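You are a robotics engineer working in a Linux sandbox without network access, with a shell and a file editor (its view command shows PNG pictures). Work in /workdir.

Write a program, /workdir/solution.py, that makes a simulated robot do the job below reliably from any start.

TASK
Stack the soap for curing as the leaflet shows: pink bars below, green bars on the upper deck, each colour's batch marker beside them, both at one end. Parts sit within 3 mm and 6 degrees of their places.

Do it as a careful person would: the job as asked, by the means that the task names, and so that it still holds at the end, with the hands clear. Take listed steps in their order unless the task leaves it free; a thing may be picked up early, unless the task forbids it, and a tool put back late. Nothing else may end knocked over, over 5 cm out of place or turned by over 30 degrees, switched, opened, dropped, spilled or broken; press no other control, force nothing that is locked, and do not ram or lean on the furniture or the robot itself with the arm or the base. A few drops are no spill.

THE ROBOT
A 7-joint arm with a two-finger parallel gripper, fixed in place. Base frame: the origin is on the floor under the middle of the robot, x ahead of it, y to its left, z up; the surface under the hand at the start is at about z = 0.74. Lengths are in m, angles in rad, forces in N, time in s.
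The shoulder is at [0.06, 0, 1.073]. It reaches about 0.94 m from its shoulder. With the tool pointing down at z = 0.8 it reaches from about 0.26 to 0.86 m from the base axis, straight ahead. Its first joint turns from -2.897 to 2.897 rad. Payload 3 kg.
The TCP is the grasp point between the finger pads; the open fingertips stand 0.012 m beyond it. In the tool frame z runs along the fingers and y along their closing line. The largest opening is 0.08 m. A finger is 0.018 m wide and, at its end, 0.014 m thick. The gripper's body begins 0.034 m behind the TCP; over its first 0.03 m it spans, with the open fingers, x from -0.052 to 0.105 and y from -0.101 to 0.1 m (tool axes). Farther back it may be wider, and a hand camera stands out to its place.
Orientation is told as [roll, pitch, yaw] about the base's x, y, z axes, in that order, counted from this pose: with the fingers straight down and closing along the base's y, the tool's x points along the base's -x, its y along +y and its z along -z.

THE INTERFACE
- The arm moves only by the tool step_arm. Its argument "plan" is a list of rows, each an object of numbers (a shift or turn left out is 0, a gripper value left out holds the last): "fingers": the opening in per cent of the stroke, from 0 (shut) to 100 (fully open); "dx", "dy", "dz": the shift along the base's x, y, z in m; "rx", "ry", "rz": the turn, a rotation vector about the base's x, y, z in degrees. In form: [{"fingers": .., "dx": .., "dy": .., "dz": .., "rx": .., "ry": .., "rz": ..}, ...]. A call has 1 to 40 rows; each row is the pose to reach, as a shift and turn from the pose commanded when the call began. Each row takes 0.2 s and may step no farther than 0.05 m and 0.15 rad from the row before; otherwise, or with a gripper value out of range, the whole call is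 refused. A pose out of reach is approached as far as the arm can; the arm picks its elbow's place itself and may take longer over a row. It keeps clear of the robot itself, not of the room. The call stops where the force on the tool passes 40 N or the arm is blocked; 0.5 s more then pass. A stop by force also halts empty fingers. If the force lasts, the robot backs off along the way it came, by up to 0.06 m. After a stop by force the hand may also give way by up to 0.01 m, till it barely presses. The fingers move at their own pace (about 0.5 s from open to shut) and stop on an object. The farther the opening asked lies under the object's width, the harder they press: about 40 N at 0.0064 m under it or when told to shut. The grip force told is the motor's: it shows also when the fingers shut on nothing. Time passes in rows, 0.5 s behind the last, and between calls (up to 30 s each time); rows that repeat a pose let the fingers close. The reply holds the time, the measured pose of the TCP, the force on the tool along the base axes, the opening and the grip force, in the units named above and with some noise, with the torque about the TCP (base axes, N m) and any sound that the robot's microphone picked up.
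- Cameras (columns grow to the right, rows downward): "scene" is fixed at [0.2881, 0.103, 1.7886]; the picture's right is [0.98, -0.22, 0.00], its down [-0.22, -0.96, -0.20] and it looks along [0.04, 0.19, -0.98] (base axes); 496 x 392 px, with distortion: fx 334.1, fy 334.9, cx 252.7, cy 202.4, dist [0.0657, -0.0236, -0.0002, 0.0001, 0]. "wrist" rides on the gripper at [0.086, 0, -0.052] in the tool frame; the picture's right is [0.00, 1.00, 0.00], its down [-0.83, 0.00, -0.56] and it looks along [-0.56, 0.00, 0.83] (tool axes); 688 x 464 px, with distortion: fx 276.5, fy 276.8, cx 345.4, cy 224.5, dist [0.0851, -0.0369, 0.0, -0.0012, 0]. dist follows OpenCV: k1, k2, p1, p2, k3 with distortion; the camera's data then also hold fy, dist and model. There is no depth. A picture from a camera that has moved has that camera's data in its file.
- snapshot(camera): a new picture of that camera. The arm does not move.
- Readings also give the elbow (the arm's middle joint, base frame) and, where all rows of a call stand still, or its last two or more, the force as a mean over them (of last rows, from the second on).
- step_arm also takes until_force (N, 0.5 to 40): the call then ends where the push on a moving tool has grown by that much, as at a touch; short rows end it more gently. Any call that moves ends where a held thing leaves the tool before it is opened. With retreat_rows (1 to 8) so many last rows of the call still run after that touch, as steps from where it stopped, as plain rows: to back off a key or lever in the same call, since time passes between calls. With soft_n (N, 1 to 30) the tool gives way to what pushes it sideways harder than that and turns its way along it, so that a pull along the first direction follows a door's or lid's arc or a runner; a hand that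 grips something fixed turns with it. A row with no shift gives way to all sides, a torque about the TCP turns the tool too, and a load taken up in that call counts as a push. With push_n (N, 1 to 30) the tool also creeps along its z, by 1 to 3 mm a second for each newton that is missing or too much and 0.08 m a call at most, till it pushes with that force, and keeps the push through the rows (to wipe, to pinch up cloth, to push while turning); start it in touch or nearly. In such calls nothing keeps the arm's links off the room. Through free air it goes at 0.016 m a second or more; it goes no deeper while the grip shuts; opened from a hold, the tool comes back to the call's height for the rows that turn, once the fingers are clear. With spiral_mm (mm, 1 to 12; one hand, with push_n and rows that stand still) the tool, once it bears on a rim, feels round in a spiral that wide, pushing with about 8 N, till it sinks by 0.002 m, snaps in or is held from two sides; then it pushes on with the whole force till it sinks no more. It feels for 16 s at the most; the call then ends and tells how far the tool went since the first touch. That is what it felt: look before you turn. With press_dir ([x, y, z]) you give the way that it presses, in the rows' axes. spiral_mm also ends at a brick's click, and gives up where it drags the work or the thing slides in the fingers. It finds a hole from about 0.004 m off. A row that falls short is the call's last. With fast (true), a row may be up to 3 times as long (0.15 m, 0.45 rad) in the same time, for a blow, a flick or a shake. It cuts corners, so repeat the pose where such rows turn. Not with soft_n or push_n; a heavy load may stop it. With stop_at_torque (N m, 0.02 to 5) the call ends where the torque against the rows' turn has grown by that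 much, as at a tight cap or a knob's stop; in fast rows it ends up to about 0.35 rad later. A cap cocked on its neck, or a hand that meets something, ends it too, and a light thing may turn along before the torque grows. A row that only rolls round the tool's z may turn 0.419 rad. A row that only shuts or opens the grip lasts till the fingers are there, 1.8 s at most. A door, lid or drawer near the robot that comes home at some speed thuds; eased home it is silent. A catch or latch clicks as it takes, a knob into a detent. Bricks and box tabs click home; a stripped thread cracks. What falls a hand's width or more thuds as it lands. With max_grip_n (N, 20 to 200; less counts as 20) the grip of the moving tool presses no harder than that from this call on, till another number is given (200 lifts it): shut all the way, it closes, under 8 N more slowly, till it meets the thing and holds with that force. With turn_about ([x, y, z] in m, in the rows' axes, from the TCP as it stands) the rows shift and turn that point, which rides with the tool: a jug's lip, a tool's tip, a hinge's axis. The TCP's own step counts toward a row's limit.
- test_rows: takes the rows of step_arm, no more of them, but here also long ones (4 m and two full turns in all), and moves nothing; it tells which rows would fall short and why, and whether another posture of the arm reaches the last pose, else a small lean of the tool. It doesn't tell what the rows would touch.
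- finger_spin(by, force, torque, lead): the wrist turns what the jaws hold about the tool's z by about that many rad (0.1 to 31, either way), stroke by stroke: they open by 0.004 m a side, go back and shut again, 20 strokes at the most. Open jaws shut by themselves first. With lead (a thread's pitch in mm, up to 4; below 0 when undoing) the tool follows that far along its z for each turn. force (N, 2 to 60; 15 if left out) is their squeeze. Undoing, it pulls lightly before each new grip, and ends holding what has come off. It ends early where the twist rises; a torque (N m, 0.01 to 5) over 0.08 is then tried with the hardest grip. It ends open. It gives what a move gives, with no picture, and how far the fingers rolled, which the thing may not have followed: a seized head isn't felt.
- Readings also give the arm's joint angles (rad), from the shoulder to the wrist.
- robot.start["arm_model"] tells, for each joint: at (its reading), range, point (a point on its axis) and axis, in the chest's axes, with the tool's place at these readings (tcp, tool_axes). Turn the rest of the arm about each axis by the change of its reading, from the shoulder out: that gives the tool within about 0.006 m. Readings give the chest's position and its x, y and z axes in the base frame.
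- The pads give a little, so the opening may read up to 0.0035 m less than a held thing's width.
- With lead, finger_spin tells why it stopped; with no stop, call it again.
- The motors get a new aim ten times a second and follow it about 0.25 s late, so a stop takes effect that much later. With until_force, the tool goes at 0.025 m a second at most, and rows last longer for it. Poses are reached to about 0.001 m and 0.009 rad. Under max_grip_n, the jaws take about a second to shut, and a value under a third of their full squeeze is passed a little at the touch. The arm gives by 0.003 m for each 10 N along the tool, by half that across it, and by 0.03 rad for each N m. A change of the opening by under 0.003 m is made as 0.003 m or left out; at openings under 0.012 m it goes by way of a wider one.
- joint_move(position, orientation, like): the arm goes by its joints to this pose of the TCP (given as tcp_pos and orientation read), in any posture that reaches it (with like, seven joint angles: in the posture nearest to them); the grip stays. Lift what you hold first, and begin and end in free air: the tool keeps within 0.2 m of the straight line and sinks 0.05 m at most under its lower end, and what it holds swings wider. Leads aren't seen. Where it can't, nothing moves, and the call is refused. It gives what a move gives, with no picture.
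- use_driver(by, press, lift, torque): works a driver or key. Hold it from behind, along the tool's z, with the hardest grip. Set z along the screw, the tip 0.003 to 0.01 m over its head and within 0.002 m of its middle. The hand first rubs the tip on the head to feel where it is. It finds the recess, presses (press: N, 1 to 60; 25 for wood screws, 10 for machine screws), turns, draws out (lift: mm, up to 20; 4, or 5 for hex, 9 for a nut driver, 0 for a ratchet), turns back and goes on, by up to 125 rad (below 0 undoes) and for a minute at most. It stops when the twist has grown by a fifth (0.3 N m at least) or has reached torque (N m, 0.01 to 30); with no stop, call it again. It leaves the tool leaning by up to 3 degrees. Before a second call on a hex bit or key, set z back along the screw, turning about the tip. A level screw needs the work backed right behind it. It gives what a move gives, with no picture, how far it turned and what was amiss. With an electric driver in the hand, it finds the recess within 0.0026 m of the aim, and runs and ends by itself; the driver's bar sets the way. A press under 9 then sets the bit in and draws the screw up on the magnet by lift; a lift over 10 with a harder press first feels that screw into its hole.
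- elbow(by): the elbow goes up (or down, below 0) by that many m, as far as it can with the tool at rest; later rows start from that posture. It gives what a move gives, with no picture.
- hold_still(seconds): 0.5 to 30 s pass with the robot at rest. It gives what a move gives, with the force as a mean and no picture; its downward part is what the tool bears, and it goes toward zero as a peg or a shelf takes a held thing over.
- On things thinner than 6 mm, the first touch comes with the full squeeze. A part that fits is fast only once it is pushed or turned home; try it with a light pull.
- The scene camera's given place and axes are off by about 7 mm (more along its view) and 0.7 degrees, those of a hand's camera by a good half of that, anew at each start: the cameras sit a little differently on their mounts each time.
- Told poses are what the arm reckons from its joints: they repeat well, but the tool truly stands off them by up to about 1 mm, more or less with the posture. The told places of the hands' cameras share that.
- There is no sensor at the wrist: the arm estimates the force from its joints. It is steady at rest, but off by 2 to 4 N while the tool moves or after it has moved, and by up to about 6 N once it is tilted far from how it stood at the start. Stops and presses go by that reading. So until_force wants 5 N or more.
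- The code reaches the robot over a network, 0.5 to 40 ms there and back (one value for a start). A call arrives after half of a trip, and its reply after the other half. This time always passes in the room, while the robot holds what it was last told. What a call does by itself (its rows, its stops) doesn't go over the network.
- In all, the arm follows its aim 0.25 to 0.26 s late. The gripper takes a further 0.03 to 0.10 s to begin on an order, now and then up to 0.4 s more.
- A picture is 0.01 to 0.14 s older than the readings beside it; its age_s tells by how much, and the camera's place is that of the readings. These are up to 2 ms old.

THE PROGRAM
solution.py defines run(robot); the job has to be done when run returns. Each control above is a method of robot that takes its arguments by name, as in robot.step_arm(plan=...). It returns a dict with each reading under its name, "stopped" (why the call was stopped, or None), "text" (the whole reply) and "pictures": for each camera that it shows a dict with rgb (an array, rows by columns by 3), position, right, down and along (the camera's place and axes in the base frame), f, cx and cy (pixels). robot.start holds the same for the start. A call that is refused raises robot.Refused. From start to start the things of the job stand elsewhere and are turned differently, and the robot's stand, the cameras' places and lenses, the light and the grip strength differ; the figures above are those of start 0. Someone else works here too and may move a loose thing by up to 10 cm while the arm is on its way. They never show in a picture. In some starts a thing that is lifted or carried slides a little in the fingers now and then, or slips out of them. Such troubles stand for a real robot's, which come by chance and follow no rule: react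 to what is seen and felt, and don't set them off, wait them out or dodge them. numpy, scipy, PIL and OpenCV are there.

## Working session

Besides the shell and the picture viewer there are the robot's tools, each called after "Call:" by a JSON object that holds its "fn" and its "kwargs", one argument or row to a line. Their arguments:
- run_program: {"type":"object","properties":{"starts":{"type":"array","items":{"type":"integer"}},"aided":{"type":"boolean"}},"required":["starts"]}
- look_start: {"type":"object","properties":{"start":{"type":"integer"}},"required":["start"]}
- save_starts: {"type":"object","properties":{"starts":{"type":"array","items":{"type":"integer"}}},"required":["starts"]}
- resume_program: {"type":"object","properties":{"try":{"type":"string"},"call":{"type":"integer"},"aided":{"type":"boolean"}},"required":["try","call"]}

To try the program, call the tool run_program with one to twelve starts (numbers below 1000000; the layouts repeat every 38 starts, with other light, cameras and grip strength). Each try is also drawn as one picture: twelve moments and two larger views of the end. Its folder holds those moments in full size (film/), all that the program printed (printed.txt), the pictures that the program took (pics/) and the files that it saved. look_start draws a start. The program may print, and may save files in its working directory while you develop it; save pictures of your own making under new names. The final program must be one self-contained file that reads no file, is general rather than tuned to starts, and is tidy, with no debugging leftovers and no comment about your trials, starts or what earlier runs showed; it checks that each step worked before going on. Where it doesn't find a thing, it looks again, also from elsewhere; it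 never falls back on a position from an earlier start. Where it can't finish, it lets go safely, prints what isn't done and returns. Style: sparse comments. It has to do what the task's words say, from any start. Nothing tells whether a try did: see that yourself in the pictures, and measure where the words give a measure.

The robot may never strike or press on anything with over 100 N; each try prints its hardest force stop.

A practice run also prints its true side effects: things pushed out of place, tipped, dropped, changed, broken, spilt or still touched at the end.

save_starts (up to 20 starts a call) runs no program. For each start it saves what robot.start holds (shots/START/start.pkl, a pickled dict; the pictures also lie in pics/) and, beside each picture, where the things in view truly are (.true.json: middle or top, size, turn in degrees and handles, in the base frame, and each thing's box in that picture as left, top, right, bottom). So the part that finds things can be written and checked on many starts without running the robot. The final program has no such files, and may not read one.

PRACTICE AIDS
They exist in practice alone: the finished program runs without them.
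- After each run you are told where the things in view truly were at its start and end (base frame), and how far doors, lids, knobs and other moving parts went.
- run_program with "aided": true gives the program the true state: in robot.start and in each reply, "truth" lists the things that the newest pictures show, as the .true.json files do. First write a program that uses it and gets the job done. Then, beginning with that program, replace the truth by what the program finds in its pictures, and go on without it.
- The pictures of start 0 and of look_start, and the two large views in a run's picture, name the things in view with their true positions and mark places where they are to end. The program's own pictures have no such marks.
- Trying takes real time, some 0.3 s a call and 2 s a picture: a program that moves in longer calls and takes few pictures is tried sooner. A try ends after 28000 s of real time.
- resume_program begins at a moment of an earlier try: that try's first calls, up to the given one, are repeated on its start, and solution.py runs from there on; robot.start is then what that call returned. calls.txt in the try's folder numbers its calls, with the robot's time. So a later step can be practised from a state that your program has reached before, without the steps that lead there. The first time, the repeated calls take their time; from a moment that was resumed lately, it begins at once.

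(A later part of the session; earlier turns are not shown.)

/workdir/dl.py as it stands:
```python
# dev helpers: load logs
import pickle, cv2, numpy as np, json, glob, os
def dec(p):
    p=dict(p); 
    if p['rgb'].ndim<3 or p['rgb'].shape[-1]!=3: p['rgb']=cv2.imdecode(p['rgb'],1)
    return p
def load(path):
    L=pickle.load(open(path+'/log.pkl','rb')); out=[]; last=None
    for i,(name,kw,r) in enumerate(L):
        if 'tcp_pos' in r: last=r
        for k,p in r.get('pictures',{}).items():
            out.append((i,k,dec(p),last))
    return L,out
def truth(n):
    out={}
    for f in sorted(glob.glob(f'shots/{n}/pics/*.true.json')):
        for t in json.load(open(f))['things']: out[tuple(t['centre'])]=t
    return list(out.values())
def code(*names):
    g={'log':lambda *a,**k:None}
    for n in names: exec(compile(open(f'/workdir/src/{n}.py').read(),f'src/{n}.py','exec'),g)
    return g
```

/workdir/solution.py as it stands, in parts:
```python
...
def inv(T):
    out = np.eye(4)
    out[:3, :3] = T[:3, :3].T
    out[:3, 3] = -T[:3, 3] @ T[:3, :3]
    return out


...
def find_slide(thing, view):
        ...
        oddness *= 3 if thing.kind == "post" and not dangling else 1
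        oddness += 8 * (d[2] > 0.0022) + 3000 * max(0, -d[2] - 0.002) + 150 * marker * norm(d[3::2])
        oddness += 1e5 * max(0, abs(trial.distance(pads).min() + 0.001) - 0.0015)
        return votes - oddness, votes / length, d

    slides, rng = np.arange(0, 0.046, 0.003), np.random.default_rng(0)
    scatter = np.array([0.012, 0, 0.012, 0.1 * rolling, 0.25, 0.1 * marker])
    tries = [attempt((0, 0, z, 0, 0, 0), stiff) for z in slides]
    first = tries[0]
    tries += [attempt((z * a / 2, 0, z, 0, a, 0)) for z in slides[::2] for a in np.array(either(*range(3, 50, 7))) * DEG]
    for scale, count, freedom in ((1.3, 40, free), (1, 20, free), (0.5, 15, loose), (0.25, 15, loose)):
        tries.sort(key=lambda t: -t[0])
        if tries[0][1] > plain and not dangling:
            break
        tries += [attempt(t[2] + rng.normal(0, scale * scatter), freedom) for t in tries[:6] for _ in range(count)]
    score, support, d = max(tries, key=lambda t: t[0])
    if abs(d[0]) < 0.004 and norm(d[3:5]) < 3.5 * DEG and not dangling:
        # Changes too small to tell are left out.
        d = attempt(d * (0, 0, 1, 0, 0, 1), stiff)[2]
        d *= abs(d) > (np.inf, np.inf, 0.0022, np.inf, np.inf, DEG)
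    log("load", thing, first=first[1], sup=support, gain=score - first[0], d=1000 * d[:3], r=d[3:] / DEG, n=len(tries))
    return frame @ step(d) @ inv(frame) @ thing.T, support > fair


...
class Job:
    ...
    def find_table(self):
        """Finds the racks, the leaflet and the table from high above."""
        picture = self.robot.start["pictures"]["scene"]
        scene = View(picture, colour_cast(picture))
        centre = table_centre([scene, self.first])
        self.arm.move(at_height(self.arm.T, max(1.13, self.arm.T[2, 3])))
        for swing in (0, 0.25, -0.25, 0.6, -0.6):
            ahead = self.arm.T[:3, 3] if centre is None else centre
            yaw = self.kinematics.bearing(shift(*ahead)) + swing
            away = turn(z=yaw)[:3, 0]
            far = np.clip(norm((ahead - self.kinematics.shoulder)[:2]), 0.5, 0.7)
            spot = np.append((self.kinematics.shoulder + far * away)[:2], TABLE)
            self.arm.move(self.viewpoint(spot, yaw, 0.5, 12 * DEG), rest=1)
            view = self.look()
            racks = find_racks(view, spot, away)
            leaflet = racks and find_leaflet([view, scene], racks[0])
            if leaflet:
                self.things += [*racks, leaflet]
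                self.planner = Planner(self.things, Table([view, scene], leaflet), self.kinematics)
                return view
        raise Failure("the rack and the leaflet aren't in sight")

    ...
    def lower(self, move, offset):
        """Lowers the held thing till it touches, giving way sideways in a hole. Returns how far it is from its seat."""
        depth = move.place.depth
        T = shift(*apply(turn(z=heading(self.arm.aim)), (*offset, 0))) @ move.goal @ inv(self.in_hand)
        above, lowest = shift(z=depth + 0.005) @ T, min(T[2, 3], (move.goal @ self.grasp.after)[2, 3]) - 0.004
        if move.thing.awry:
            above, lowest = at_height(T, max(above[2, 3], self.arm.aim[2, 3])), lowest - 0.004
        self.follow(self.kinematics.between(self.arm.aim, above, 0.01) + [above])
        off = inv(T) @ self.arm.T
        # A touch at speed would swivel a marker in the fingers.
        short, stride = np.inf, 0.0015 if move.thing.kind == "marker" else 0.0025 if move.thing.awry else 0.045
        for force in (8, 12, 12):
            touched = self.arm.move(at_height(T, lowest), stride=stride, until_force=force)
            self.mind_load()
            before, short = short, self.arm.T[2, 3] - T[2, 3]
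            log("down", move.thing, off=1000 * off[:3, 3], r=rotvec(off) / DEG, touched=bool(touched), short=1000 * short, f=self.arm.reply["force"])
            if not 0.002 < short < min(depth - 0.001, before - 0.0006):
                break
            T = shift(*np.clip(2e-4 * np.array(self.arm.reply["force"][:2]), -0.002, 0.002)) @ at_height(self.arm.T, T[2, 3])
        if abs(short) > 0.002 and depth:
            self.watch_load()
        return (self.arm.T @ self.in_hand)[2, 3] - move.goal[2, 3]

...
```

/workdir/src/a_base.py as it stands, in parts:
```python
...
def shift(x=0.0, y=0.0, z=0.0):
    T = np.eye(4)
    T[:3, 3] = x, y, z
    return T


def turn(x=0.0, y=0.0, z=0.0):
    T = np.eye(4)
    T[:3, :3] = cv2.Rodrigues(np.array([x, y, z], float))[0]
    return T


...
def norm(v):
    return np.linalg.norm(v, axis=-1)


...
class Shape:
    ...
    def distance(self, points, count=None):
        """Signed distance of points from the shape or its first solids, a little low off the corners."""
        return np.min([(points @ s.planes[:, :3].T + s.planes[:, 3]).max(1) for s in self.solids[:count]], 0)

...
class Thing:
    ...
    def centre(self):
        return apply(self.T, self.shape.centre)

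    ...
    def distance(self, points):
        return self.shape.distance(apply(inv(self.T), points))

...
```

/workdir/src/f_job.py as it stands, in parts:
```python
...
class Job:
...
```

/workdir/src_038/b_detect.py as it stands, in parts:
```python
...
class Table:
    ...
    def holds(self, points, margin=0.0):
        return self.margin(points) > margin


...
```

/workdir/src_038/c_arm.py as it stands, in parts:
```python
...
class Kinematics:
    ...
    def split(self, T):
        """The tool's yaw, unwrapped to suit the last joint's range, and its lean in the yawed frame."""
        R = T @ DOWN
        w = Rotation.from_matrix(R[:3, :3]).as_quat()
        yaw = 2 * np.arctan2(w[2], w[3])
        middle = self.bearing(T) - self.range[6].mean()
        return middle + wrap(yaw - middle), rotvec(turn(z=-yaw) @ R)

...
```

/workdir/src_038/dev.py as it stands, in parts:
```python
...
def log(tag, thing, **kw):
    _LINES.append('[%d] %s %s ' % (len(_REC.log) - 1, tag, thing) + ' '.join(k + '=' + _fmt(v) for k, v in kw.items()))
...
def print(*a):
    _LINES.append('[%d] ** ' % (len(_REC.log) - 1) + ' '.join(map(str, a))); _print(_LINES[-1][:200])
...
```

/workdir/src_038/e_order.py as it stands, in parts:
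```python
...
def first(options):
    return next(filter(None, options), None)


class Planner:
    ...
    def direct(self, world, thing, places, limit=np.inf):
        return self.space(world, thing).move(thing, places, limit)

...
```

```bash
cd /workdir; cat src/b_detect.py
```

```text
# ---------------------------------------------------------------- finding the other things

# Resting poses on the table, the handiest first, each with the height at which it is looked for.
RESTS = {
    "bar": [(shift(), 0.0655), (shift(0, 0.033, 0.044) @ turn(x=90 * DEG), 0.088), (shift(-0.033, 0, 0.013) @ turn(y=90 * DEG), 0.026)],
    "marker": [(shift(), 0.051), (shift(-0.025, 0, 0.0105) @ turn(y=95 * DEG), 0.0125),
               (shift(0, 0.036, 0.022) @ turn(x=90 * DEG), 0.044), (shift(z=0.051) @ turn(x=np.pi), 0.030)],
    "post": [(shift(z=0.003), 0.095), (shift(-0.06, 0, 0.009) @ turn(y=90 * DEG), 0.010)],
    "holder": [(shift(), HOLDER_HEIGHT)],
    "base": [(shift(z=BASE_HEIGHT), BASE_HEIGHT)],
    "deck": [(shift(z=DECK_HEIGHT), DECK_HEIGHT)],
}


def level_map(views, probe, grid, known):
    """How well the views agree that each point of a level grid has the probe's colour, known things left aside."""
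    total, count = np.zeros(grid.shape[:2]), np.zeros(grid.shape[:2])
    for view in views:
        free = view.free.copy()
        for thing in known:
            for solid in thing.shape.solids:
                corners = apply(thing.T, solid.corners)
                if corners[:, 2].max() > grid[0, 0, 2] - 0.004:
                    view.paint(free, np.c_[corners[:, :2], np.maximum(corners[:, 2], grid[0, 0, 2])], 0)
        uv = view.project(grid)
        sight = view.eye - grid
        weight = sample(free, uv) * ramp(sight[..., 2] / norm(sight), 0.25, 0.5)
        total += weight * view.likeness(probe, uv)
        count += weight
    return total / (count + 0.05)


def candidates(views, kind, colour, rest, table, known, count):
    T, level = rest
    probe = Thing(kind, colour, T)
    grid = level_grid(table.T[:2, 3], 0.5, TABLE + level, 0.002)
    image = ramp(level_map(views, probe, grid, known), 0.3, 0.9).astype(np.float32)

    def pattern(x, y):
        gap = probe.distance(np.c_[x.ravel(), y.ravel(), np.full(x.size, level - 0.003)]).reshape(x.shape)
        inside = gap < 0
        distance = cv2.distanceTransform((~inside).astype(np.uint8), cv2.DIST_L2, 3) * 0.002
        ring = (distance > 0.003) & (distance < 0.011)
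        return inside / inside.sum() - 0.8 * ring / ring.sum()

    upright = T[2, 2] > 0.9
    yaws = np.arange(0, 1 if kind == "post" and upright else 360 if kind == "marker" and not upright else 180, 5) * DEG
    reach = 0.025 if kind == "post" and upright else probe.shape.radius + 0.012
    return [(score, probe.at(shift(x, y, TABLE) @ turn(z=yaw) @ T))
            for score, x, y, yaw in best_matches(image * table.holds(grid, -0.04), grid, pattern, reach, yaws, count, 0.02)
            if score > 0.25 and table.holds((x, y, TABLE), -0.01)]


def find_leaflet(views, base):
    def pattern(x, y):
        sheet = (abs(x) < 0.208) & (abs(y - 0.012) < 0.008)
        before = (abs(x) < 0.208) & (abs(y + 0.010) < 0.006)
        beside = (abs(abs(x) - 0.228) < 0.010) & (abs(y - 0.012) < 0.012)
        return sheet / sheet.sum() - 0.5 * before / before.sum() - 0.5 * beside / beside.sum()

    leaflet = Thing("leaflet", "white", np.eye(4))
    grid = level_grid(apply(base.T, (0, 0.12, 0)), 0.36, TABLE, 0.003)
    image = level_map(views, leaflet, grid, []).astype(np.float32)
    (score, x, y, yaw), = best_matches(image, grid, pattern, 0.25, heading(base.T) + np.arange(-40, 41) * DEG, 1, 0)
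    leaflet.T = shift(x, y, TABLE) @ turn(z=yaw)
    return leaflet if score > 0.45 else None


class Table:
    """The blue top, with y pointing the leaflet's way."""

    half = np.array([0.394, 0.309])

    def __init__(self, views, leaflet):
        def pattern(x, y):
            edge = np.maximum(abs(x) - self.half[0], abs(y) - self.half[1])
            return -np.sign(edge) * (abs(edge) < 0.02)

        grid = level_grid(leaflet.T[:2, 3], 0.65, TABLE, 0.005)
        image = level_map(views, Thing("holder", "blue", np.eye(4)), grid, []).astype(np.float32)
        (_, x, y, yaw), = best_matches(image, grid, pattern, 0.48, heading(leaflet.T) + np.arange(-12, 13) * DEG, 1, 0)
        self.T = shift(x, y, TABLE) @ turn(z=yaw)

    def margin(self, points):
        return (self.half - abs(apply(inv(self.T), points)[..., :2])).min(-1)

    def holds(self, points, margin=0.0):
        return self.margin(points) > margin


def unexplained(view, probe, known):
    """+1 where the probe's colour shows and no known thing accounts for it, -1 where the probe can't be, else 0."""
    alike, tall = 1 - view.free, np.zeros_like(view.free)
    for thing in known:
        for solid in thing.shape.solids:
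            corners = apply(thing.T, solid.swollen)
            if thing.colour in (probe.colour, "white") or (thing.colour, probe.colour) == ("brown", "wood"):
                view.paint(alike, corners, 1)
            elif corners[:, 2].max() > TABLE + 0.04:
                view.paint(tall, corners, 1)
    own = ramp(view.like[probe.colour], 0.3, 0.8) * (1 - alike)
    like = view.likeness(probe, np.indices(own.shape)[::-1].transpose(1, 2, 0))
    # Gaps, labels and glare within a patch of the colour belong to it.
    closed = cv2.morphologyEx(own, cv2.MORPH_CLOSE, cv2.getStructuringElement(cv2.MORPH_ELLIPSE, (41, 41)))
    own = closed if len(probe.shape.holes) else np.maximum(own, closed * (like > 0.5) * (1 - alike))
    other = ramp(like, 0.5, 0.1) * (1 - alike) * (1 - tall)
    return (own - other * (1 - own)).astype(np.float32)


def fit_block(half, point, eyes, rays, depths, weights):
    """The pose near a point of a block that meets as many rays of positive weight, and as few others, as can be."""
    rng, count = np.random.default_rng(0), 900
    R, t = Rotation.random(count, rng).as_matrix(), point + rng.normal(0, 0.3 * norm(half), (count, 3))
    for scale in 0.72 ** np.arange(12):
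        t[:, 2] = np.maximum(t[:, 2], TABLE + abs(R[:, 2]) @ half)
        start = ((eyes @ R) - (t[:, None] @ R)).astype(np.float32)
        rate = 1 / ((rays @ R).astype(np.float32) + 1e-9)
        middle, span = -start * rate, half.astype(np.float32) * abs(rate)
        first = (middle - span).max(-1)
        score = (first < np.minimum((middle + span).min(-1), depths)) @ weights
        best = np.argsort(-score)[:int(6 + 50 * scale)]
        parents = np.resize(best, count if scale > 0.3 else count // 2)
        noise = scale * rng.normal(0, 1, (len(parents), 6)) * (np.arange(len(parents)) >= len(best))[:, None]
        R, t = R[parents] @ Rotation.from_rotvec(0.3 * noise[:, 3:]).as_matrix(), t[parents] + 0.008 * noise[:, :3]
    T = shift(*t[0])
    T[:3, :3] = R[0]
    return T


def tumbled(views, probe, known, table):
    """Possible poses of a thing that lies askew or on top of others."""
    maps = [unexplained(view, probe, known) for view in views]
    grid = np.vstack([level_grid(table.T[:2, 3], 0.5, TABLE + z, 0.007) for z in np.arange(0.008, 0.22, 0.01)])
    votes = sum(sample(cv2.blur(image, (5, 5)), view.project(grid)) for view, image in zip(views, maps)) * table.holds(grid, -0.02)
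    box = np.c_[probe.shape.low, probe.shape.high] if len(probe.shape.holes) else probe.shape.boxes[0]
    half = (box[:, 1] - box[:, 0]) / 2
    for _ in range(4):
        point = grid[np.unravel_index(votes.argmax(), votes.shape)]
        near = norm(grid - point) < norm(half)
        if votes.max() < 1.2:
            break
        point = np.average(grid[near], 0, ramp(votes[near], 0.6 * votes.max(), votes.max()))
        votes[near] = 0
        eyes, rays, weights = [], [], []
        for view, image in zip(views, maps):
            disc = level_grid((0, 0), 1, 0, 0.1).reshape(-1, 3)
            uv = view.project(point + (1.2 * norm(half) + 0.015) * disc[norm(disc) < 1] @ view.T[:3, :3].T)
            weight = sample(image, uv)
            if (weight > 0.5).sum() > 2:
                rays.append(view.rays(uv[weight != 0]))
                weights.append(weight[weight != 0])
                eyes.append(np.tile(view.eye, (len(rays[-1]), 1)))
        if len(rays) < 2:
            continue
        depths = np.concatenate([np.min([t.entry(eye[0], r) for t in known], 0) for eye, r in zip(eyes, rays)])
        T = fit_block(half, point, np.vstack(eyes), np.vstack(rays), depths + 0.002, np.concatenate(weights))
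        for flip in range(0, 360, 90 if probe.kind == "marker" else 180):
            thing = probe.at(T @ turn(x=flip * DEG) @ shift(*-box.mean(1)))
            fit(thing, views, known, LOOSE, (0.008, 0.004))
            along = np.eye(6)[half.argmax()] * (0.003 + 0.03 * half.max())
            refit(thing, views, known, LOOSE, [k * along for k in (0, -1, 1)], thing.T @ shift(*thing.shape.centre))
            if thing.kind == "post":
                thing.T = thing.T @ turn(z=np.arctan2(thing.T[2, 1], thing.T[2, 0]) + np.pi)
            yield thing


def can_rest(thing, known):
    """Whether a thing touches another or stands firmly on the table."""
    cloud = thing.cloud
    feet = cloud[cloud[:, 2] < TABLE + 0.004, :2].astype(np.float32)
    return (any(t.distance(cloud).min() < 0.004 for t in known)
            or len(feet) > 2 and cv2.pointPolygonTest(cv2.convexHull(feet), tuple(thing.centre[:2]), True) > -0.003)


def sure(thing, support):
    return support > (0.67 if len(thing.shape.holes) else 0.5)


def search(views, wanted, known, table, attempts=range(4)):
    """Looks for things, given as (kind, colour), besides the known ones. Returns each found with whether it was plain to see.

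    The attempts go from standing things (0) to lying ones (1) and to any pose (from 2 on).
    """
    wanted, found = list(wanted), {}
    for attempt in attempts:
        taken = known + list(found)
        offers = sorted((offer for kind, colour in set(wanted) for rest in RESTS[kind][:None if attempt else 1]
                         for offer in candidates(views, kind, colour, rest, table, taken, wanted.count((kind, colour)) + 2)),
                        key=lambda offer: -offer[0])
        likely, rated = [], []
        for score, thing in offers:
            if score > 0.5 and not any(thing.overlaps(t) for t in taken + likely):
                likely.append(thing)
        if attempt > 1:
            offers += [(0, thing) for sort in set(wanted) for thing in tumbled(views, Thing(*sort, None), taken, table)
                       if can_rest(thing, taken + [t for t in likely if not t.overlaps(thing)])]
        for score, thing in offers:
            if not any(thing.overlaps(t) for t in taken):
                others = taken + [t for t in likely if t is not thing and not t.overlaps(thing)]
                support = fit(thing, views, others, ON_TABLE)
                if attempt and score and support > 0.25:
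                    support = refit(thing, views, others, ON_TABLE, 2 * NUDGES)
                fill, seen = filling(thing, views, others)
                if attempt:
                    log("offer", thing, at=1000 * thing.centre, z=thing.T[2, :3], score=score, sup=support, fill=fill, seen=seen)
                passable = attempt > 1 and support > (0.3 if thing.kind == "bar" else 0.4)
                if (sure(thing, support) or passable) and fill > 0.45 and seen > 0.6:
                    rated.append((support * fill + 0.04 * bool(score), thing))
        for _, thing in sorted(rated, key=lambda r: -r[0]):
            if thing.sort in wanted and not any(thing.overlaps(t) for t in known + list(found)):
                wanted.remove(thing.sort)
                found[thing] = attempt == 0
        if not wanted:
            break
    return found


def stray_area(view, things, spot, reach=0.2):
    """How much pink or green that belongs to no known thing shows round a spot."""
    area = 0.0
    for colour in ("pink", "green"):
        known = 1 - view.free
        for thing in things:
            if thing.colour in (colour, "white"):
                for solid in thing.shape.solids:
                    view.paint(known, apply(thing.T, solid.swollen), 1)
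        v, u = np.nonzero(cv2.erode(((view.like[colour] > 0.7) & (known == 0) & (view.smooth.max(-1) > 50)).astype(np.uint8), np.ones((5, 5))))
        if len(u):
            points = view.on_level(np.c_[u, v], max(spot[2], TABLE + 0.03))
            area += ((norm(points - view.eye) / view.f[0]) ** 2)[norm(points - spot) < reach].sum()
    return area
```

```bash
cd /workdir; grep -h "Setback" runs/0[123]*/log.txt | sed 's/^\[[0-9]*\] //; s/pink //; s/green //' | sort | uniq -c | sort -rn; grep -l "where it was\|something new\|has shifted" runs/0[23]*/log.txt; cat rec.txt | wc -l
```

```text
     63 ** Setback: the bar slipped out.
     59 ** Setback: the marker slipped out.
     50 ** Setback: something new is in the way.
     13 ** Setback: the marker isn't where it was.
     11 ** Setback: the arm doesn't get there: out of reach.
     10 ** Setback: the arm stopped: out of reach.
      8 ** Setback: the deck slipped out.
      4 ** Setback: the post slipped out.
      3 ** Setback: the marker has turned in the fingers.
      3 ** Setback: the marker doesn't go in.
      3 ** Setback: the arm doesn't get there: dev.
      2 ** Setback: the post doesn't stand as it should.
      2 ** Setback: the marker has shifted.
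      2 ** Setback: the hand met something on its way down to the marker.
      2 ** Setback: the grip on the marker failed.
      2 ** Setback: the deck isn't where it was.
      2 ** Setback: the deck has turned in the fingers.
      2 ** Setback: the arm stopped: stopped in row 15: the force on the tool passed its limit at 40 N (the readings are from after the stop); the commanded pose is now the measured one.
      2 ** Setback: the arm doesn't get there: no free way.
      1 ** Setback: the post doesn't go in.
      1 ** Setback: the marker doesn't stand as it should.
      1 ** Setback: the hand met something on its way down to the deck.
      1 ** Setback: the hand met something on its way down behind the marker.
      1 ** Setback: the deck doesn't go in.
      1 ** Setback: the bar isn't where it was.
      1 ** Setback: the bar has turned in the fingers.
      1 ** Setback: the arm stopped: stopped in row 1: the held thing left the tool; the commanded pose is now the measured one.
runs/020_start86/log.txt
runs/030_start350/log.txt
runs/031_start164/log.txt
runs/031_start165/log.txt
runs/031_start167/log.txt
runs/031_start168/log.txt
runs/031_start193/log.txt
runs/031_start194/log.txt
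15
```

```bash
cd /workdir; ls shots | head -30 | tr '\n' ' '; ls shots/0/pics; python - <<'E'
import json
d=json.load(open('/workdir/shots/0/pics/000_scene.true.json')); print(type(d), len(d)); print(d if isinstance(d,dict) and len(str(d))<600 else str(d)[:900])
E
ls runs/038_start58; cat rec.txt | wc -l
```

```text
0 1 10 11 12 13 14 15 16 17 18 19 190 191 192 193 194 195 196 197 198 199 2 200 201 202 203 204 205 206 000_scene.json
000_scene.png
000_scene.true.json
000_wrist.json
000_wrist.png
000_wrist.true.json
<class 'dict'> 2
{'time_s': 0.0, 'things': [{'name': 'rack base', 'centre': [0.413, 0.42, 0.754], 'size': [0.344, 0.11, 0.028], 'yaw': -45.0, 'tilt': 0, 'foot_top_z': [0.74, 0.768], 'box': [214, 125, 320, 193]}, {'name': 'upper deck', 'centre': [0.31, 0.322, 0.749], 'size': [0.344, 0.11, 0.018], 'yaw': -41.0, 'tilt': 0, 'foot_top_z': [0.74, 0.758], 'box': [201, 201, 285, 244]}, {'name': 'rack post', 'centre': [0.295, 0.623, 0.804], 'size': [0.018, 0.018, 0.121], 'yaw': 45.0, 'tilt': 0, 'foot_top_z': [0.743, 0.864], 'box': [209, 100, 218, 120]}, {'name': 'rack post', 'centre': [0.261, 0.657, 0.804], 'size': [0.018, 0.018, 0.121], 'yaw': 45.0, 'tilt': 0, 'foot_top_z': [0.743, 0.864], 'box': [196, 92, 205, 113]}, {'name': 'rack post', 'centre': [0.616, 0.302, 0.804], 'size': [0.018, 0.018, 0.121], 'yaw': 45.0, 'tilt': 0, 'foot_top_z': [0.743, 0.864], 'box': [332, 176, 346, 190]}, {'name': 'rack post', 'cent
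calls.txt
film
film.png
log.pkl
log.txt
pics
printed.txt
solution.py
29
```

```bash
cd /workdir; cat > t88.py <<'E'
# did anything stand elsewhere than in the layout's truth, at the first survey or at its pick?
import glob,json,pickle,re,numpy as np
from dl import *
G=code('a_base'); globals().update(G)
for d in sorted(glob.glob('runs/0[12]*_start*')+glob.glob('runs/03[0-3]*')):
    n=int(d.split('start')[1])%38
    if n>=20 or int(d[5:8])<14: continue
    try: L=pickle.load(open(d+'/log.pkl','rb'))
    except Exception: continue
    S=[e[2]['state'] for e in L if 'state' in e[2] and len(e[2]['state']['things'])>=23]
    if not S or S[0]['moves']: continue
    tr=[t for f in glob.glob(f'shots/{n}/pics/*.true.json') for t in json.load(open(f))['things']]
    W=[Thing(*t[:3]) for t in S[0]['things']]; C=np.array([t.centre[:2] for t in W])
    e=[(round(1000*norm(C-t['centre'][:2]).min()),t['name']) for t in tr if 'leaf' not in t['name']]
    mv=[float(x) for x in re.findall(r'locate .* moved=([0-9.]+)mm',open(d+'/log.txt').read())]
    print(d[5:],max(e),max(mv,default=0),end=' | ')
E
python t88.py
```

```text
014_start40 (3, 'rack post') 2.7 | 014_start43 (2, 'pink soap bar') 4.1 | 014_start46 (3, 'pink batch marker') 3.2 | 014_start47 (1, 'rack post') 3.9 | 014_start49 (1, 'upper deck') 3.3 | 014_start53 (2, 'rack post') 2.9 | 014_start54 (2, 'rack post') 5.8 | 014_start57 (1, 'upper deck') 2.2 | 015_start38 (2, 'upper deck') 0.8 | 015_start39 (2, 'pink soap bar') 0.8 | 015_start41 (1, 'rack post') 1.2 | 015_start45 (2, 'upper deck') 1.0 | 015_start48 (1, 'upper deck') 3.2 | 015_start52 (3, 'pink soap bar') 0.6 | 016_start76 (1, 'upper deck') 2.4 | 016_start77 (2, 'pink soap bar') 1.4 | 016_start79 (1, 'rack post') 1.7 | 016_start80 (2, 'rack post') 1.9 | 016_start82 (2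, 'rack post') 2.1 | 016_start83 (1, 'upper deck') 1.5 | 016_start86 (1, 'upper deck') 1.4 | 016_start88 (1, 'upper deck') 1.9 | 017_start82 (103, 'pink batch marker') 1.4 | 018_start82 (103, 'pink batch marker') 0.4 | 019_start82 (103, 'pink batch marker') 1.4 | 020_start114 (1, 'upper deck') 1.5 | 020_start117 (2, 'upper deck') 2.0 | 020_start119 (1, 'rack post') 2.1 | 020_start123 (1, 'rack post') 2.0 | 020_start124 (2, 'pink batch marker') 2.0 | 020_start130 (2, 'green soap bar') 5.5 | 020_start82 (2, 'rack post') 2.1 | 020_start86 (1, 'upper deck') 2.9 | 021_start86 (187, 'upper deck') 1.2 | 023_start130 (67, 'pink soap bar') 2.4 | 024_start152 (1, 'rack post') 1.5 | 024_start153 (2, 'rack post') 2.1 | 024_start154 (1, 'rack post') 2.6 | 024_start155 (2, 'pink soap bar') 1.6 | 024_start156 (1, 'upper deck') 1.1 | 024_start157 (1, 'rack post') 1.8 | 024_start158 (2, 'rack post') 2.1 | 024_start159 (2, 'upper deck') 3.5 | 024_start161 (1, 'rack post') 2.1 | 024_start162 (1, 'upper deck') 2.0 | 024_start163 (2, 'pink soap bar') 2.1 | 030_start160 (1, 'rack post') 1.9 | 030_start190 (2, 'pink batch marker') 1.8 | 030_start237 (1, 'rack post') 1.4 | 030_start266 (2, 'rack post') 2.2 | 030_start271 (2, 'rack post') 1.3 | 030_start277 (1, 'upper deck') 2.0 | 030_start284 (2, 'upper deck') 1.3 | 030_start308 (1, 'upper deck') 1.2 | 030_start312 (2, 'pink batch marker') 2.0 | 030_start343 (2, 'upper deck') 1.6 | 030_start350 (4, 'pink batch marker') 3.5 | 030_start360 (1, 'upper deck') 1.2 | 031_start164 (2, 'rack base') 3.5 | 031_start165 (1, 'upper deck') 3.2 | 031_start166 (1, 'upper deck') 1.8 | 031_start167 (2, 'pink soap bar') 3.6 | 031_start168 (1, 'rack post') 1.4 | 031_start170 (1, 'upper deck') 1.1 | 031_start171 (1, 'rack post') 4.0 | 031_start191 (1, 'upper deck')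 3.1 | 031_start193 (1, 'rack post') 1.3 | 031_start194 (1, 'upper deck') 3.5 | 
```

```bash
cd /workdir; sleep 560; cat rec.txt | wc -l; grep False rec.txt | cut -c1-200
```

```text
120
bar 50 False L15 g at [-133   57   28] z=[-0.9  0.   0.5] 1mv 8s gB5/15,15 FAIL green bar
bar 77 False L15 g at [-94  63  46] z=[ 0.8 -0.5  0.4] 1mv 7s gB5/15,15 FAIL green bar
bar 82 False L19 g at [-199  -16   45] z=[ 0.2 -0.2  0.9] 0mv 8s FAIL green bar
bar 93 False L19 g at [-185   59   52] z=[ 0.6  0.7 -0.5] 3mv 9s gB gB gB5/15,15 FAIL green bar
bar 96 False L14 g at [118  57  49] z=[0.6 0.1 0.8] 2mv 9s gB gB5/15,15 FAIL green bar
bar 108 False L17 p at [ 94 -31  56] z=[0.4 0.  0.9] 3mv 240s STIRpB42(66s) STIRgB21~19/57(67s) STIRgB28~20/9(77s) FAIL TIME
```

```bash
cd /workdir; cat >> src/dev.py <<'E'
MISLEAD = 0.3
_next = Job.next_move
def _new_next(self):
    move = _next(self)
    if not MISLEAD or self.held or isinstance(move, Push) or self.setbacks[self.moves]: return move
    if 'rng' not in self.__dict__: self.rng = np.random.default_rng(int(1e4 * self.first.f[0])); self.misled = 0
    if self.misled >= 4 or self.rng.random() > (MISLEAD if move.thing.kind in ('marker', 'deck') else MISLEAD / 2): return move
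    t = move.thing; group = [t]
    if t.place: return move
    if t.kind == 'post':
        h = min((o for o in self.things if o.kind == 'holder'), key=lambda o: norm(o.centre - t.centre))
        group = [h] + [o for o in self.things if o.kind == 'post' and not o.place and norm((o.centre - h.centre)[:2]) < 0.06]
    old = [o.T for o in group]
    for _ in range(25):
        a, r = self.rng.uniform(0, 6.28), self.rng.uniform(0.02, 0.1); c = group[0].centre
        D = shift(r * np.cos(a), r * np.sin(a)) @ shift(*c) @ turn(z=self.rng.normal(0, 0.2)) @ shift(*-c)
        for o, T in zip(group, old): o.T = D @ T
        if all(self.planner.table.holds(o.cloud, 0.01).all() and all(p.distance(o.cloud).min() > 0.008 for p in self.things if p not in group) for o in group):
            other = self.planner.direct(self.things, t, [move.place])
            if other:
                self.misled += 1; print('MISLED', t, np.round(1000 * r)); return other
    for o, T in zip(group, old): o.T = T
    return move
Job.next_move = _new_next
E
sh build.sh
```

```text
(no output)
```

Call:
{"fn": "run_program", "kwargs": {
  "starts": [380,381,382,383,384,385]
}}

```text
start 380: the program ran to its end; ended at 721 s after 396 calls; force stops 0; side effects: none; picture: runs/040_start380/film.png
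truly, at the start (base frame, m): rack base middle [0.413, 0.42, 0.754], turned -45.0 degrees; upper deck middle [0.31, 0.322, 0.749], turned -41.0 degrees; rack post middle [0.295, 0.623, 0.804], turned 45.0 degrees; rack post middle [0.261, 0.657, 0.804], turned 45.0 degrees; rack post middle [0.616, 0.302, 0.804], turned 45.0 degrees; rack post middle [0.65, 0.268, 0.804], turned 45.0 degrees; pink soap bar middle [0.132, 0.448, 0.773], turned -132.0 degrees; pink soap bar middle [0.052, 0.541, 0.773], turned 48.0 degrees; pink soap bar middle [0.458, 0.086, 0.773], turned -134.0 degrees; pink soap bar middle [0.178, 0.574, 0.773], turned 41.0 degrees; pink soap bar middle [0.516, 0.221, 0.773], turned 32.0 degrees; pink soap bar middle [0.608, 0.125, 0.773], turned 34.0 degrees; pink batch marker middle [0.214, 0.64, 0.748], turned 0.0 degrees; green soap bar middle [0.086, 0.487, 0.773], turned 42.0 degrees; green soap bar middle [0.416, 0.113, 0.773], turned 41.0 degrees; green soap bar middle [0.527, 0.044, 0.773], turned 92.0 degrees
truly, at the end (base frame, m): rack base middle [0.413, 0.42, 0.754], turned -45.0 degrees; upper deck middle [0.413, 0.42, 0.872], turned -45.0 degrees; rack post middle [0.274, 0.502, 0.815], turned 28.0 degrees; rack post middle [0.33, 0.559, 0.815], turned 50.0 degrees; rack post middle [0.495, 0.281, 0.815], turned 58.0 degrees; pink soap bar middle [0.46, 0.371, 0.793], turned -135.0 degrees; pink soap bar middle [0.365, 0.468, 0.793], turned 45.0 degrees; pink soap bar middle [0.332, 0.502, 0.793], turned -135.0 degrees; pink soap bar middle [0.396, 0.436, 0.793], turned 45.0 degrees; pink soap bar middle [0.495, 0.337, 0.793], turned 45.0 degrees; pink soap bar middle [0.43, 0.403, 0.793], turned 45.0 degrees; green soap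 bar middle [0.396, 0.437, 0.906], turned 45.0 degrees; green soap bar middle [0.495, 0.338, 0.906], turned 45.0 degrees; green soap bar middle [0.366, 0.468, 0.906], turned 45.0 degrees; green soap bar middle [0.461, 0.371, 0.906], turned -135.0 degrees; green soap bar middle [0.43, 0.402, 0.906], turned 45.0 degrees
[193] ** MISLED post 30.0
[195] ** Setback: the post isn't where it was.
[396] ** The stack is complete.
397 calls, 107 pictures, 1152 s, cpu 111 s

start 381: the program ran to its end; ended at 502 s after 304 calls; force stops 0; side effects: none; picture: runs/040_start381/film.png
truly, at the start (base frame, m): rack base middle [0.493, 0.373, 0.754], turned -50.0 degrees; upper deck middle [0.383, 0.249, 0.749], turned -42.0 degrees; rack post middle [0.366, 0.552, 0.804], turned 45.0 degrees; rack post middle [0.332, 0.586, 0.804], turned 45.0 degrees; rack post middle [0.687, 0.231, 0.804], turned 45.0 degrees; rack post middle [0.721, 0.197, 0.804], turned 45.0 degrees; pink soap bar middle [0.181, 0.359, 0.773], turned -136.0 degrees; pink soap bar middle [0.117, 0.481, 0.773], turned 47.0 degrees; pink soap bar middle [0.543, 0.02, 0.773], turned 47.0 degrees; pink soap bar middle [0.248, 0.502, 0.773], turned 47.0 degrees; pink soap bar middle [0.616, 0.172, 0.773], turned 46.0 degrees; pink soap bar middle [0.685, 0.051, 0.773], turned 38.0 degrees; pink batch marker middle [0.37, 0.671, 0.765], turned -16.0 degrees; green soap bar middle [0.138, 0.407, 0.773], turned 49.0 degrees; green soap bar middle [0.492, 0.059, 0.773], turned 44.0 degrees; green soap bar middle [0.59, -0.031, 0.773], turned 26.0 degrees
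truly, at the end (base frame, m): rack base middle [0.493, 0.373, 0.754], turned -50.0 degrees; upper deck middle [0.493, 0.373, 0.872], turned -51.0 degrees; rack post middle [0.424, 0.519, 0.815], turned 23.0 degrees; rack post middle [0.362, 0.468, 0.815], turned 31.0 degrees; rack post middle [0.561, 0.226, 0.815], turned 30.0 degrees; pink soap bar middle [0.449, 0.426, 0.793], turned -139.0 degrees; pink soap bar middle [0.478, 0.391, 0.793], turned 40.0 degrees; pink soap bar middle [0.536, 0.32, 0.793], turned 40.0 degrees; pink soap bar middle [0.419, 0.462, 0.793], turned 40.0 degrees; pink soap bar middle [0.566, 0.284, 0.793], turned 39.0 degrees; pink soap bar middle [0.507, 0.354, 0.793], turned 41.0 degrees; green soap bar middle [0.478, 0.391, 0.906], turned 40.0 degrees; green soap bar middle [0.507, 0.356, 0.906], turned 40.0 degrees; green soap bar middle [0.536, 0.32, 0.906], turned 40.0 degrees; green soap bar middle [0.419, 0.462, 0.906], turned 40.0 degrees; green soap bar middle [0.45, 0.426, 0.906], turned 41.0 degrees
[170] ** MISLED deck 30.0
[172] ** Setback: the deck isn't where it was.
[304] ** The stack is complete.
305 calls, 77 pictures, 880 s, cpu 68 s

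start 382: the program ran to its end; ended at 650 s after 385 calls; force stops 0; side effects: none; picture: runs/040_start382/film.png
truly, at the start (base frame, m): rack base middle [0.511, 0.44, 0.754], turned -49.0 degrees; upper deck middle [0.37, 0.309, 0.749], turned -43.0 degrees; rack post middle [0.366, 0.623, 0.804], turned 45.0 degrees; rack post middle [0.332, 0.657, 0.804], turned 45.0 degrees; rack post middle [0.687, 0.302, 0.804], turned 45.0 degrees; rack post middle [0.721, 0.268, 0.804], turned 45.0 degrees; pink soap bar middle [0.21, 0.446, 0.773], turned 47.0 degrees; pink soap bar middle [0.092, 0.519, 0.773], turned 25.0 degrees; pink soap bar middle [0.556, 0.104, 0.773], turned 46.0 degrees; pink soap bar middle [0.242, 0.566, 0.773], turned 50.0 degrees; pink soap bar middle [0.602, 0.227, 0.773], turned 36.0 degrees; pink soap bar middle [0.701, 0.173, 0.773], turned 42.0 degrees; pink batch marker middle [0.393, 0.701, 0.765], turned 131.0 degrees; green soap bar middle [0.166, 0.487, 0.773], turned 40.0 degrees; green soap bar middle [0.487, 0.125, 0.773], turned 31.0 degrees; green soap bar middle [0.612, 0.07, 0.773], turned -109.0 degrees
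truly, at the end (base frame, m): rack base middle [0.511, 0.44, 0.754], turned -49.0 degrees; upper deck middle [0.512, 0.44, 0.872], turned -49.0 degrees; rack post middle [0.438, 0.583, 0.815], turned 25.0 degrees; rack post middle [0.378, 0.531, 0.815], turned 60.0 degrees; rack post middle [0.586, 0.295, 0.815], turned 87.0 degrees; pink soap bar middle [0.556, 0.387, 0.793], turned 42.0 degrees; pink soap bar middle [0.589, 0.353, 0.793], turned 42.0 degrees; pink soap bar middle [0.435, 0.525, 0.793], turned 41.0 degrees; pink soap bar middle [0.529, 0.422, 0.793], turned 41.0 degrees; pink soap bar middle [0.496, 0.457, 0.793], turned 41.0 degrees; pink soap bar middle [0.467, 0.491, 0.793], turned 42.0 degrees; green soap bar middle [0.496, 0.458, 0.906], turned 42.0 degrees; green soap bar middle [0.587, 0.353, 0.906], turned 41.0 degrees; green soap bar middle [0.556, 0.388, 0.906], turned -138.0 degrees; green soap bar middle [0.435, 0.527, 0.906], turned 41.0 degrees; green soap bar middle [0.467, 0.492, 0.906], turned 43.0 degrees
[185] ** MISLED deck 66.0
[187] ** Setback: the deck isn't where it was.
[217] ** MISLED green marker 55.0
[219] ** Setback: the green marker isn't where it was.
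[319] ** MISLED green bar 88.0
[322] ** Setback: the green bar isn't where it was.
[385] ** The stack is complete.
386 calls, 111 pictures, 1063 s, cpu 97 s

start 383: the program ran to its end; ended at 857 s after 468 calls; force stops 0; side effects: none; picture: runs/040_start383/film.png
truly, at the start (base frame, m): rack base middle [0.492, 0.443, 0.754], turned -45.0 degrees; upper deck middle [0.398, 0.318, 0.749], turned -44.0 degrees; rack post middle [0.401, 0.658, 0.804], turned 45.0 degrees; rack post middle [0.367, 0.692, 0.804], turned 45.0 degrees; rack post middle [0.722, 0.337, 0.804], turned 45.0 degrees; rack post middle [0.756, 0.303, 0.804], turned 45.0 degrees; pink soap bar middle [0.231, 0.458, 0.773], turned 49.0 degrees; pink soap bar middle [0.148, 0.564, 0.773], turned 13.0 degrees; pink soap bar middle [0.585, 0.135, 0.773], turned 36.0 degrees; pink soap bar middle [0.286, 0.599, 0.773], turned 45.0 degrees; pink soap bar middle [0.66, 0.282, 0.773], turned 41.0 degrees; pink soap bar middle [0.721, 0.168, 0.773], turned 47.0 degrees; pink batch marker middle [0.438, 0.773, 0.765], turned -67.0 degrees; green soap bar middle [0.179, 0.497, 0.773], turned 47.0 degrees; green soap bar middle [0.552, 0.172, 0.773], turned 46.0 degrees; green soap bar middle [0.624, 0.09, 0.773], turned 59.0 degrees
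truly, at the end (base frame, m): rack base middle [0.492, 0.443, 0.754], turned -45.0 degrees; upper deck middle [0.493, 0.442, 0.872], turned -45.0 degrees; rack post middle [0.411, 0.583, 0.815], turned 14.0 degrees; rack post middle [0.354, 0.526, 0.815], turned 30.0 degrees; rack post middle [0.573, 0.302, 0.815], turned 64.0 degrees; pink soap bar middle [0.509, 0.425, 0.793], turned 44.0 degrees; pink soap bar middle [0.444, 0.491, 0.793], turned 45.0 degrees; pink soap bar middle [0.477, 0.458, 0.793], turned 45.0 degrees; pink soap bar middle [0.541, 0.393, 0.793], turned 45.0 degrees; pink soap bar middle [0.573, 0.358, 0.793], turned 45.0 degrees; pink soap bar middle [0.412, 0.524, 0.793], turned 44.0 degrees; green soap bar middle [0.478, 0.457, 0.906], turned 45.0 degrees; green soap bar middle [0.575, 0.359, 0.906], turned 45.0 degrees; green soap bar middle [0.542, 0.393, 0.906], turned 44.0 degrees; green soap bar middle [0.414, 0.524, 0.906], turned 44.0 degrees; green soap bar middle [0.446, 0.49, 0.906], turned 44.0 degrees
[42] ** STOP stopped in row 10: the held thing left the tool; the commanded pose is now the measured one
[42] ** Setback: the pink bar slipped out.
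[200] ** MISLED post 54.0
[215] ** Setback: the post isn't where it was.
[265] ** MISLED deck 36.0
[267] ** Setback: the deck isn't where it was.
[299] ** MISLED green marker 29.0
[303] ** Setback: the green marker isn't where it was.
[363] ** STOP stopped in row 4: the held thing left the tool; the commanded pose is now the measured one
[363] ** Setback: the green bar slipped out.
[468] ** The stack is complete.
469 calls, 141 pictures, 1355 s, cpu 161 s

start 384: the program ran to its end; ended at 640 s after 383 calls; force stops 0; side effects: none; picture: runs/040_start384/film.png
truly, at the start (base frame, m): rack base middle [0.564, -0.034, 0.754], turned -92.0 degrees; upper deck middle [0.354, -0.053, 0.749], turned -94.0 degrees; rack post middle [0.599, 0.182, 0.804], turned 0.0 degrees; rack post middle [0.599, 0.23, 0.804], turned 0.0 degrees; rack post middle [0.599, -0.272, 0.804], turned 0.0 degrees; rack post middle [0.599, -0.32, 0.804], turned 0.0 degrees; pink soap bar middle [0.377, 0.162, 0.773], turned 5.0 degrees; pink soap bar middle [0.356, 0.31, 0.773], turned -1.0 degrees; pink soap bar middle [0.348, -0.317, 0.773], turned -8.0 degrees; pink soap bar middle [0.503, 0.233, 0.773], turned -2.0 degrees; pink soap bar middle [0.487, -0.249, 0.773], turned -18.0 degrees; pink soap bar middle [0.485, -0.4, 0.773], turned -1.0 degrees; pink batch marker middle [0.764, 0.284, 0.765], turned 90.0 degrees; green soap bar middle [0.396, 0.227, 0.773], turned 15.0 degrees; green soap bar middle [0.359, -0.267, 0.773], turned -4.0 degrees; green soap bar middle [0.339, -0.398, 0.773], turned 39.0 degrees
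truly, at the end (base frame, m): rack base middle [0.564, -0.034, 0.754], turned -92.0 degrees; upper deck middle [0.564, -0.033, 0.872], turned -92.0 degrees; rack post middle [0.608, 0.122, 0.815], turned -64.0 degrees; rack post middle [0.528, 0.124, 0.815], turned -7.0 degrees; rack post middle [0.519, -0.19, 0.815], turned -6.0 degrees; pink soap bar middle [0.562, -0.103, 0.793], turned -2.0 degrees; pink soap bar middle [0.564, -0.058, 0.793], turned -2.0 degrees; pink soap bar middle [0.565, -0.011, 0.793], turned -2.0 degrees; pink soap bar middle [0.566, 0.033, 0.793], turned -2.0 degrees; pink soap bar middle [0.561, -0.15, 0.793], turned -2.0 degrees; pink soap bar middle [0.567, 0.08, 0.793], turned -2.0 degrees; green soap bar middle [0.567, 0.034, 0.906], turned -1.0 degrees; green soap bar middle [0.564, -0.058, 0.906], turned -2.0 degrees; green soap bar middle [0.565, -0.01, 0.906], turned 178.0 degrees; green soap bar middle [0.568, 0.082, 0.906], turned -2.0 degrees; green soap bar middle [0.563, -0.102, 0.906], turned -1.0 degrees
[165] ** MISLED deck 49.0
[167] ** Setback: the deck isn't where it was.
[199] ** MISLED green marker 55.0
[203] ** Setback: the green marker isn't where it was.
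[308] ** MISLED green bar 37.0
[311] ** Setback: something new is in the way.
[383] ** The stack is complete.
384 calls, 107 pictures, 1032 s, cpu 91 s

start 385: the program ran to its end; ended at 827 s after 483 calls; force stops 0; side effects: none; picture: runs/040_start385/film.png
truly, at the start (base frame, m): rack base middle [0.397, 0.46, 0.754], turned -39.0 degrees; upper deck middle [0.249, 0.338, 0.749], turned -54.0 degrees; rack post middle [0.26, 0.658, 0.804], turned 45.0 degrees; rack post middle [0.226, 0.692, 0.804], turned 45.0 degrees; rack post middle [0.581, 0.337, 0.804], turned 45.0 degrees; rack post middle [0.615, 0.303, 0.804], turned 45.0 degrees; pink soap bar middle [0.098, 0.485, 0.773], turned 42.0 degrees; pink soap bar middle [0.02, 0.583, 0.773], turned 47.0 degrees; pink soap bar middle [0.44, 0.101, 0.773], turned 43.0 degrees; pink soap bar middle [0.15, 0.616, 0.773], turned -126.0 degrees; pink soap bar middle [0.495, 0.249, 0.773], turned 47.0 degrees; pink soap bar middle [0.591, 0.189, 0.773], turned -111.0 degrees; pink batch marker middle [0.177, 0.768, 0.765], turned -58.0 degrees; green soap bar middle [0.035, 0.513, 0.773], turned 63.0 degrees; green soap bar middle [0.396, 0.152, 0.773], turned 72.0 degrees; green soap bar middle [0.48, 0.055, 0.773], turned -135.0 degrees
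truly, at the end (base frame, m): rack base middle [0.397, 0.46, 0.754], turned -39.0 degrees; upper deck middle [0.398, 0.459, 0.872], turned -40.0 degrees; rack post middle [0.301, 0.59, 0.815], turned 43.0 degrees; rack post middle [0.251, 0.528, 0.815], turned 59.0 degrees; rack post middle [0.492, 0.329, 0.815], turned 95.0 degrees; pink soap bar middle [0.416, 0.444, 0.793], turned 51.0 degrees; pink soap bar middle [0.346, 0.504, 0.793], turned 49.0 degrees; pink soap bar middle [0.45, 0.416, 0.793], turned 50.0 degrees; pink soap bar middle [0.379, 0.474, 0.793], turned -129.0 degrees; pink soap bar middle [0.309, 0.533, 0.793], turned 51.0 degrees; pink soap bar middle [0.487, 0.385, 0.793], turned -129.0 degrees; green soap bar middle [0.346, 0.504, 0.906], turned 52.0 degrees; green soap bar middle [0.488, 0.386, 0.906], turned 51.0 degrees; green soap bar middle [0.451, 0.415, 0.906], turned -130.0 degrees; green soap bar middle [0.309, 0.532, 0.906], turned 51.0 degrees; green soap bar middle [0.38, 0.474, 0.906], turned 51.0 degrees
[167] ** MISLED deck 58.0
[169] ** Setback: the deck isn't where it was.
[220] ** STOP stopped in row 9: the held thing left the tool; the commanded pose is now the measured one
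[220] ** Setback: the green bar slipped out.
[264] ** MISLED green bar 88.0
[266] ** Setback: the green bar isn't where it was.
[335] ** STOP stopped in row 15: the held thing left the tool; the commanded pose is now the measured one
[335] ** Setback: the green bar slipped out.
[375] ** STOP stopped in row 6: the held thing left the tool; the commanded pose is now the measured one
[375] ** Setback: the green bar slipped out.
[431] ** MISLED green bar 80.0
[433] ** Setback: the green bar isn't where it was.
[483] ** The stack is complete.
484 calls, 152 pictures, 1294 s, cpu 127 s
```

```bash
cd /workdir; cat > final.py <<'E'
# the deliverable: the sources without the development wrapper and its log calls
import ast,re
s=''.join(open(f'src/{n}.py').read() for n in 'a_base b_find b_fit b_detect c_arm d_plan e_order f_job'.split())
s=s.replace('                if attempt:\n                    log("offer"','                log("offer"')
s=''.join(l for l in s.splitlines(True) if not re.match(r'\s*log\("',l))
for old,new in [('        off = inv(T) @ self.arm.T\n',''),('touched = self.arm.move','self.arm.move'),('    first = tries[0]\n',''),('    score, support, d = max(tries','    _, support, d = max(tries')]:
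    assert s.count(old)==1,old
    s=s.replace(old,new)
ast.parse(s); open('solution.py','w').write(s)
E
python final.py; python -m pyflakes solution.py; wc solution.py; awk 'length>130{print FILENAME":"FNR": "length}' solution.py | wc -l; awk 'length>140{print FNR": "$0}' solution.py; python - <<'E'
import ast,re,collections
s=open('/workdir/solution.py').read(); t=ast.parse(s)
words=collections.Counter(re.findall(r'[A-Za-z_]\w*',s))
defs=set()
for n in ast.walk(t):
    if isinstance(n,(ast.FunctionDef,ast.ClassDef)): defs.add(n.name)
    if isinstance(n,ast.Name) and isinstance(n.ctx,ast.Store): defs.add(n.id)
    if isinstance(n,ast.Attribute) and isinstance(n.ctx,ast.Store): defs.add(n.attr)
print('once:',[d for d in defs if words[d]<2])
loads=collections.Counter(n.attr for n in ast.walk(t) if isinstance(n,ast.Attribute) and isinstance(n.ctx,ast.Load))
print('attrs never read',{n.attr for n in ast.walk(t) if isinstance(n,ast.Attribute) and isinstance(n.ctx,ast.Store) and not loads[n.attr]})
for f in ast.walk(t):
    if isinstance(f,ast.FunctionDef):
        st={n.id for n in ast.walk(f) if isinstance(n,ast.Name) and isinstance(n.ctx,ast.Store)}|{a.arg for a in f.args.args}
        ld={n.id for n in ast.walk(f) if isinstance(n,ast.Name) and isinstance(n.ctx,ast.Load)}
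        if st-ld-{'_','self'}: print(f.name,st-ld-{'_','self'})
E
which black autopep8 yapf ruff
```

```text
  2169  13943 112169 solution.py
31
177:         rows = [row for row, gap in zip(rows, self.distance(np.array([r[0] + 3e-4 * np.array([r[3][:3] - r[4][:3], r[4][:3] - r[3][:3]]) for r in rows]).reshape(-1, 3)).reshape(-1, 2).min(1)) if gap > 0]
943:         v, u = np.nonzero(cv2.erode(((view.like[colour] > 0.7) & (known == 0) & (view.smooth.max(-1) > 50)).astype(np.uint8), np.ones((5, 5))))
1405:         costs = np.where(self.slides(thing, ways) & (lengths > 0.02), lengths + 0.1 * abs(wrap(4 * (angles - axes[0])) / 4)[:, None], np.inf)
1596:             place.poses = [T @ S for T in place.poses for S in rests if thing.at(self.table.T @ T @ S).distance(near).min(initial=1) > 0.012]
1668:         return first(start(self.things) for start in starts) or first(self.make_way(thing, start, undo) for undo in (False, True) for start in starts)
1816:                 for view in self.visit(apply(base, spot), heading(base) + (yaw + swing) * DEG, max(height, lowest - spot[2]), (12, 0, -12, -24))]
1880:                 elif support > 0.5 and (distance > 0.005 or angle > 6 * DEG and thing.kind != "post") or not settled and thing is not self.planner.base:
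once: ['__str__']
attrs never read set()
python3.13: No module named pyflakes
which: no black in (/usr/local/sbin:/usr/local/bin:/usr/sbin:/usr/bin:/sbin:/bin)
which: no autopep8 in (/usr/local/sbin:/usr/local/bin:/usr/sbin:/usr/bin:/sbin:/bin)
which: no yapf in (/usr/local/sbin:/usr/local/bin:/usr/sbin:/usr/bin:/sbin:/bin)
which: no ruff in (/usr/local/sbin:/usr/local/bin:/usr/sbin:/usr/bin:/sbin:/bin)
```

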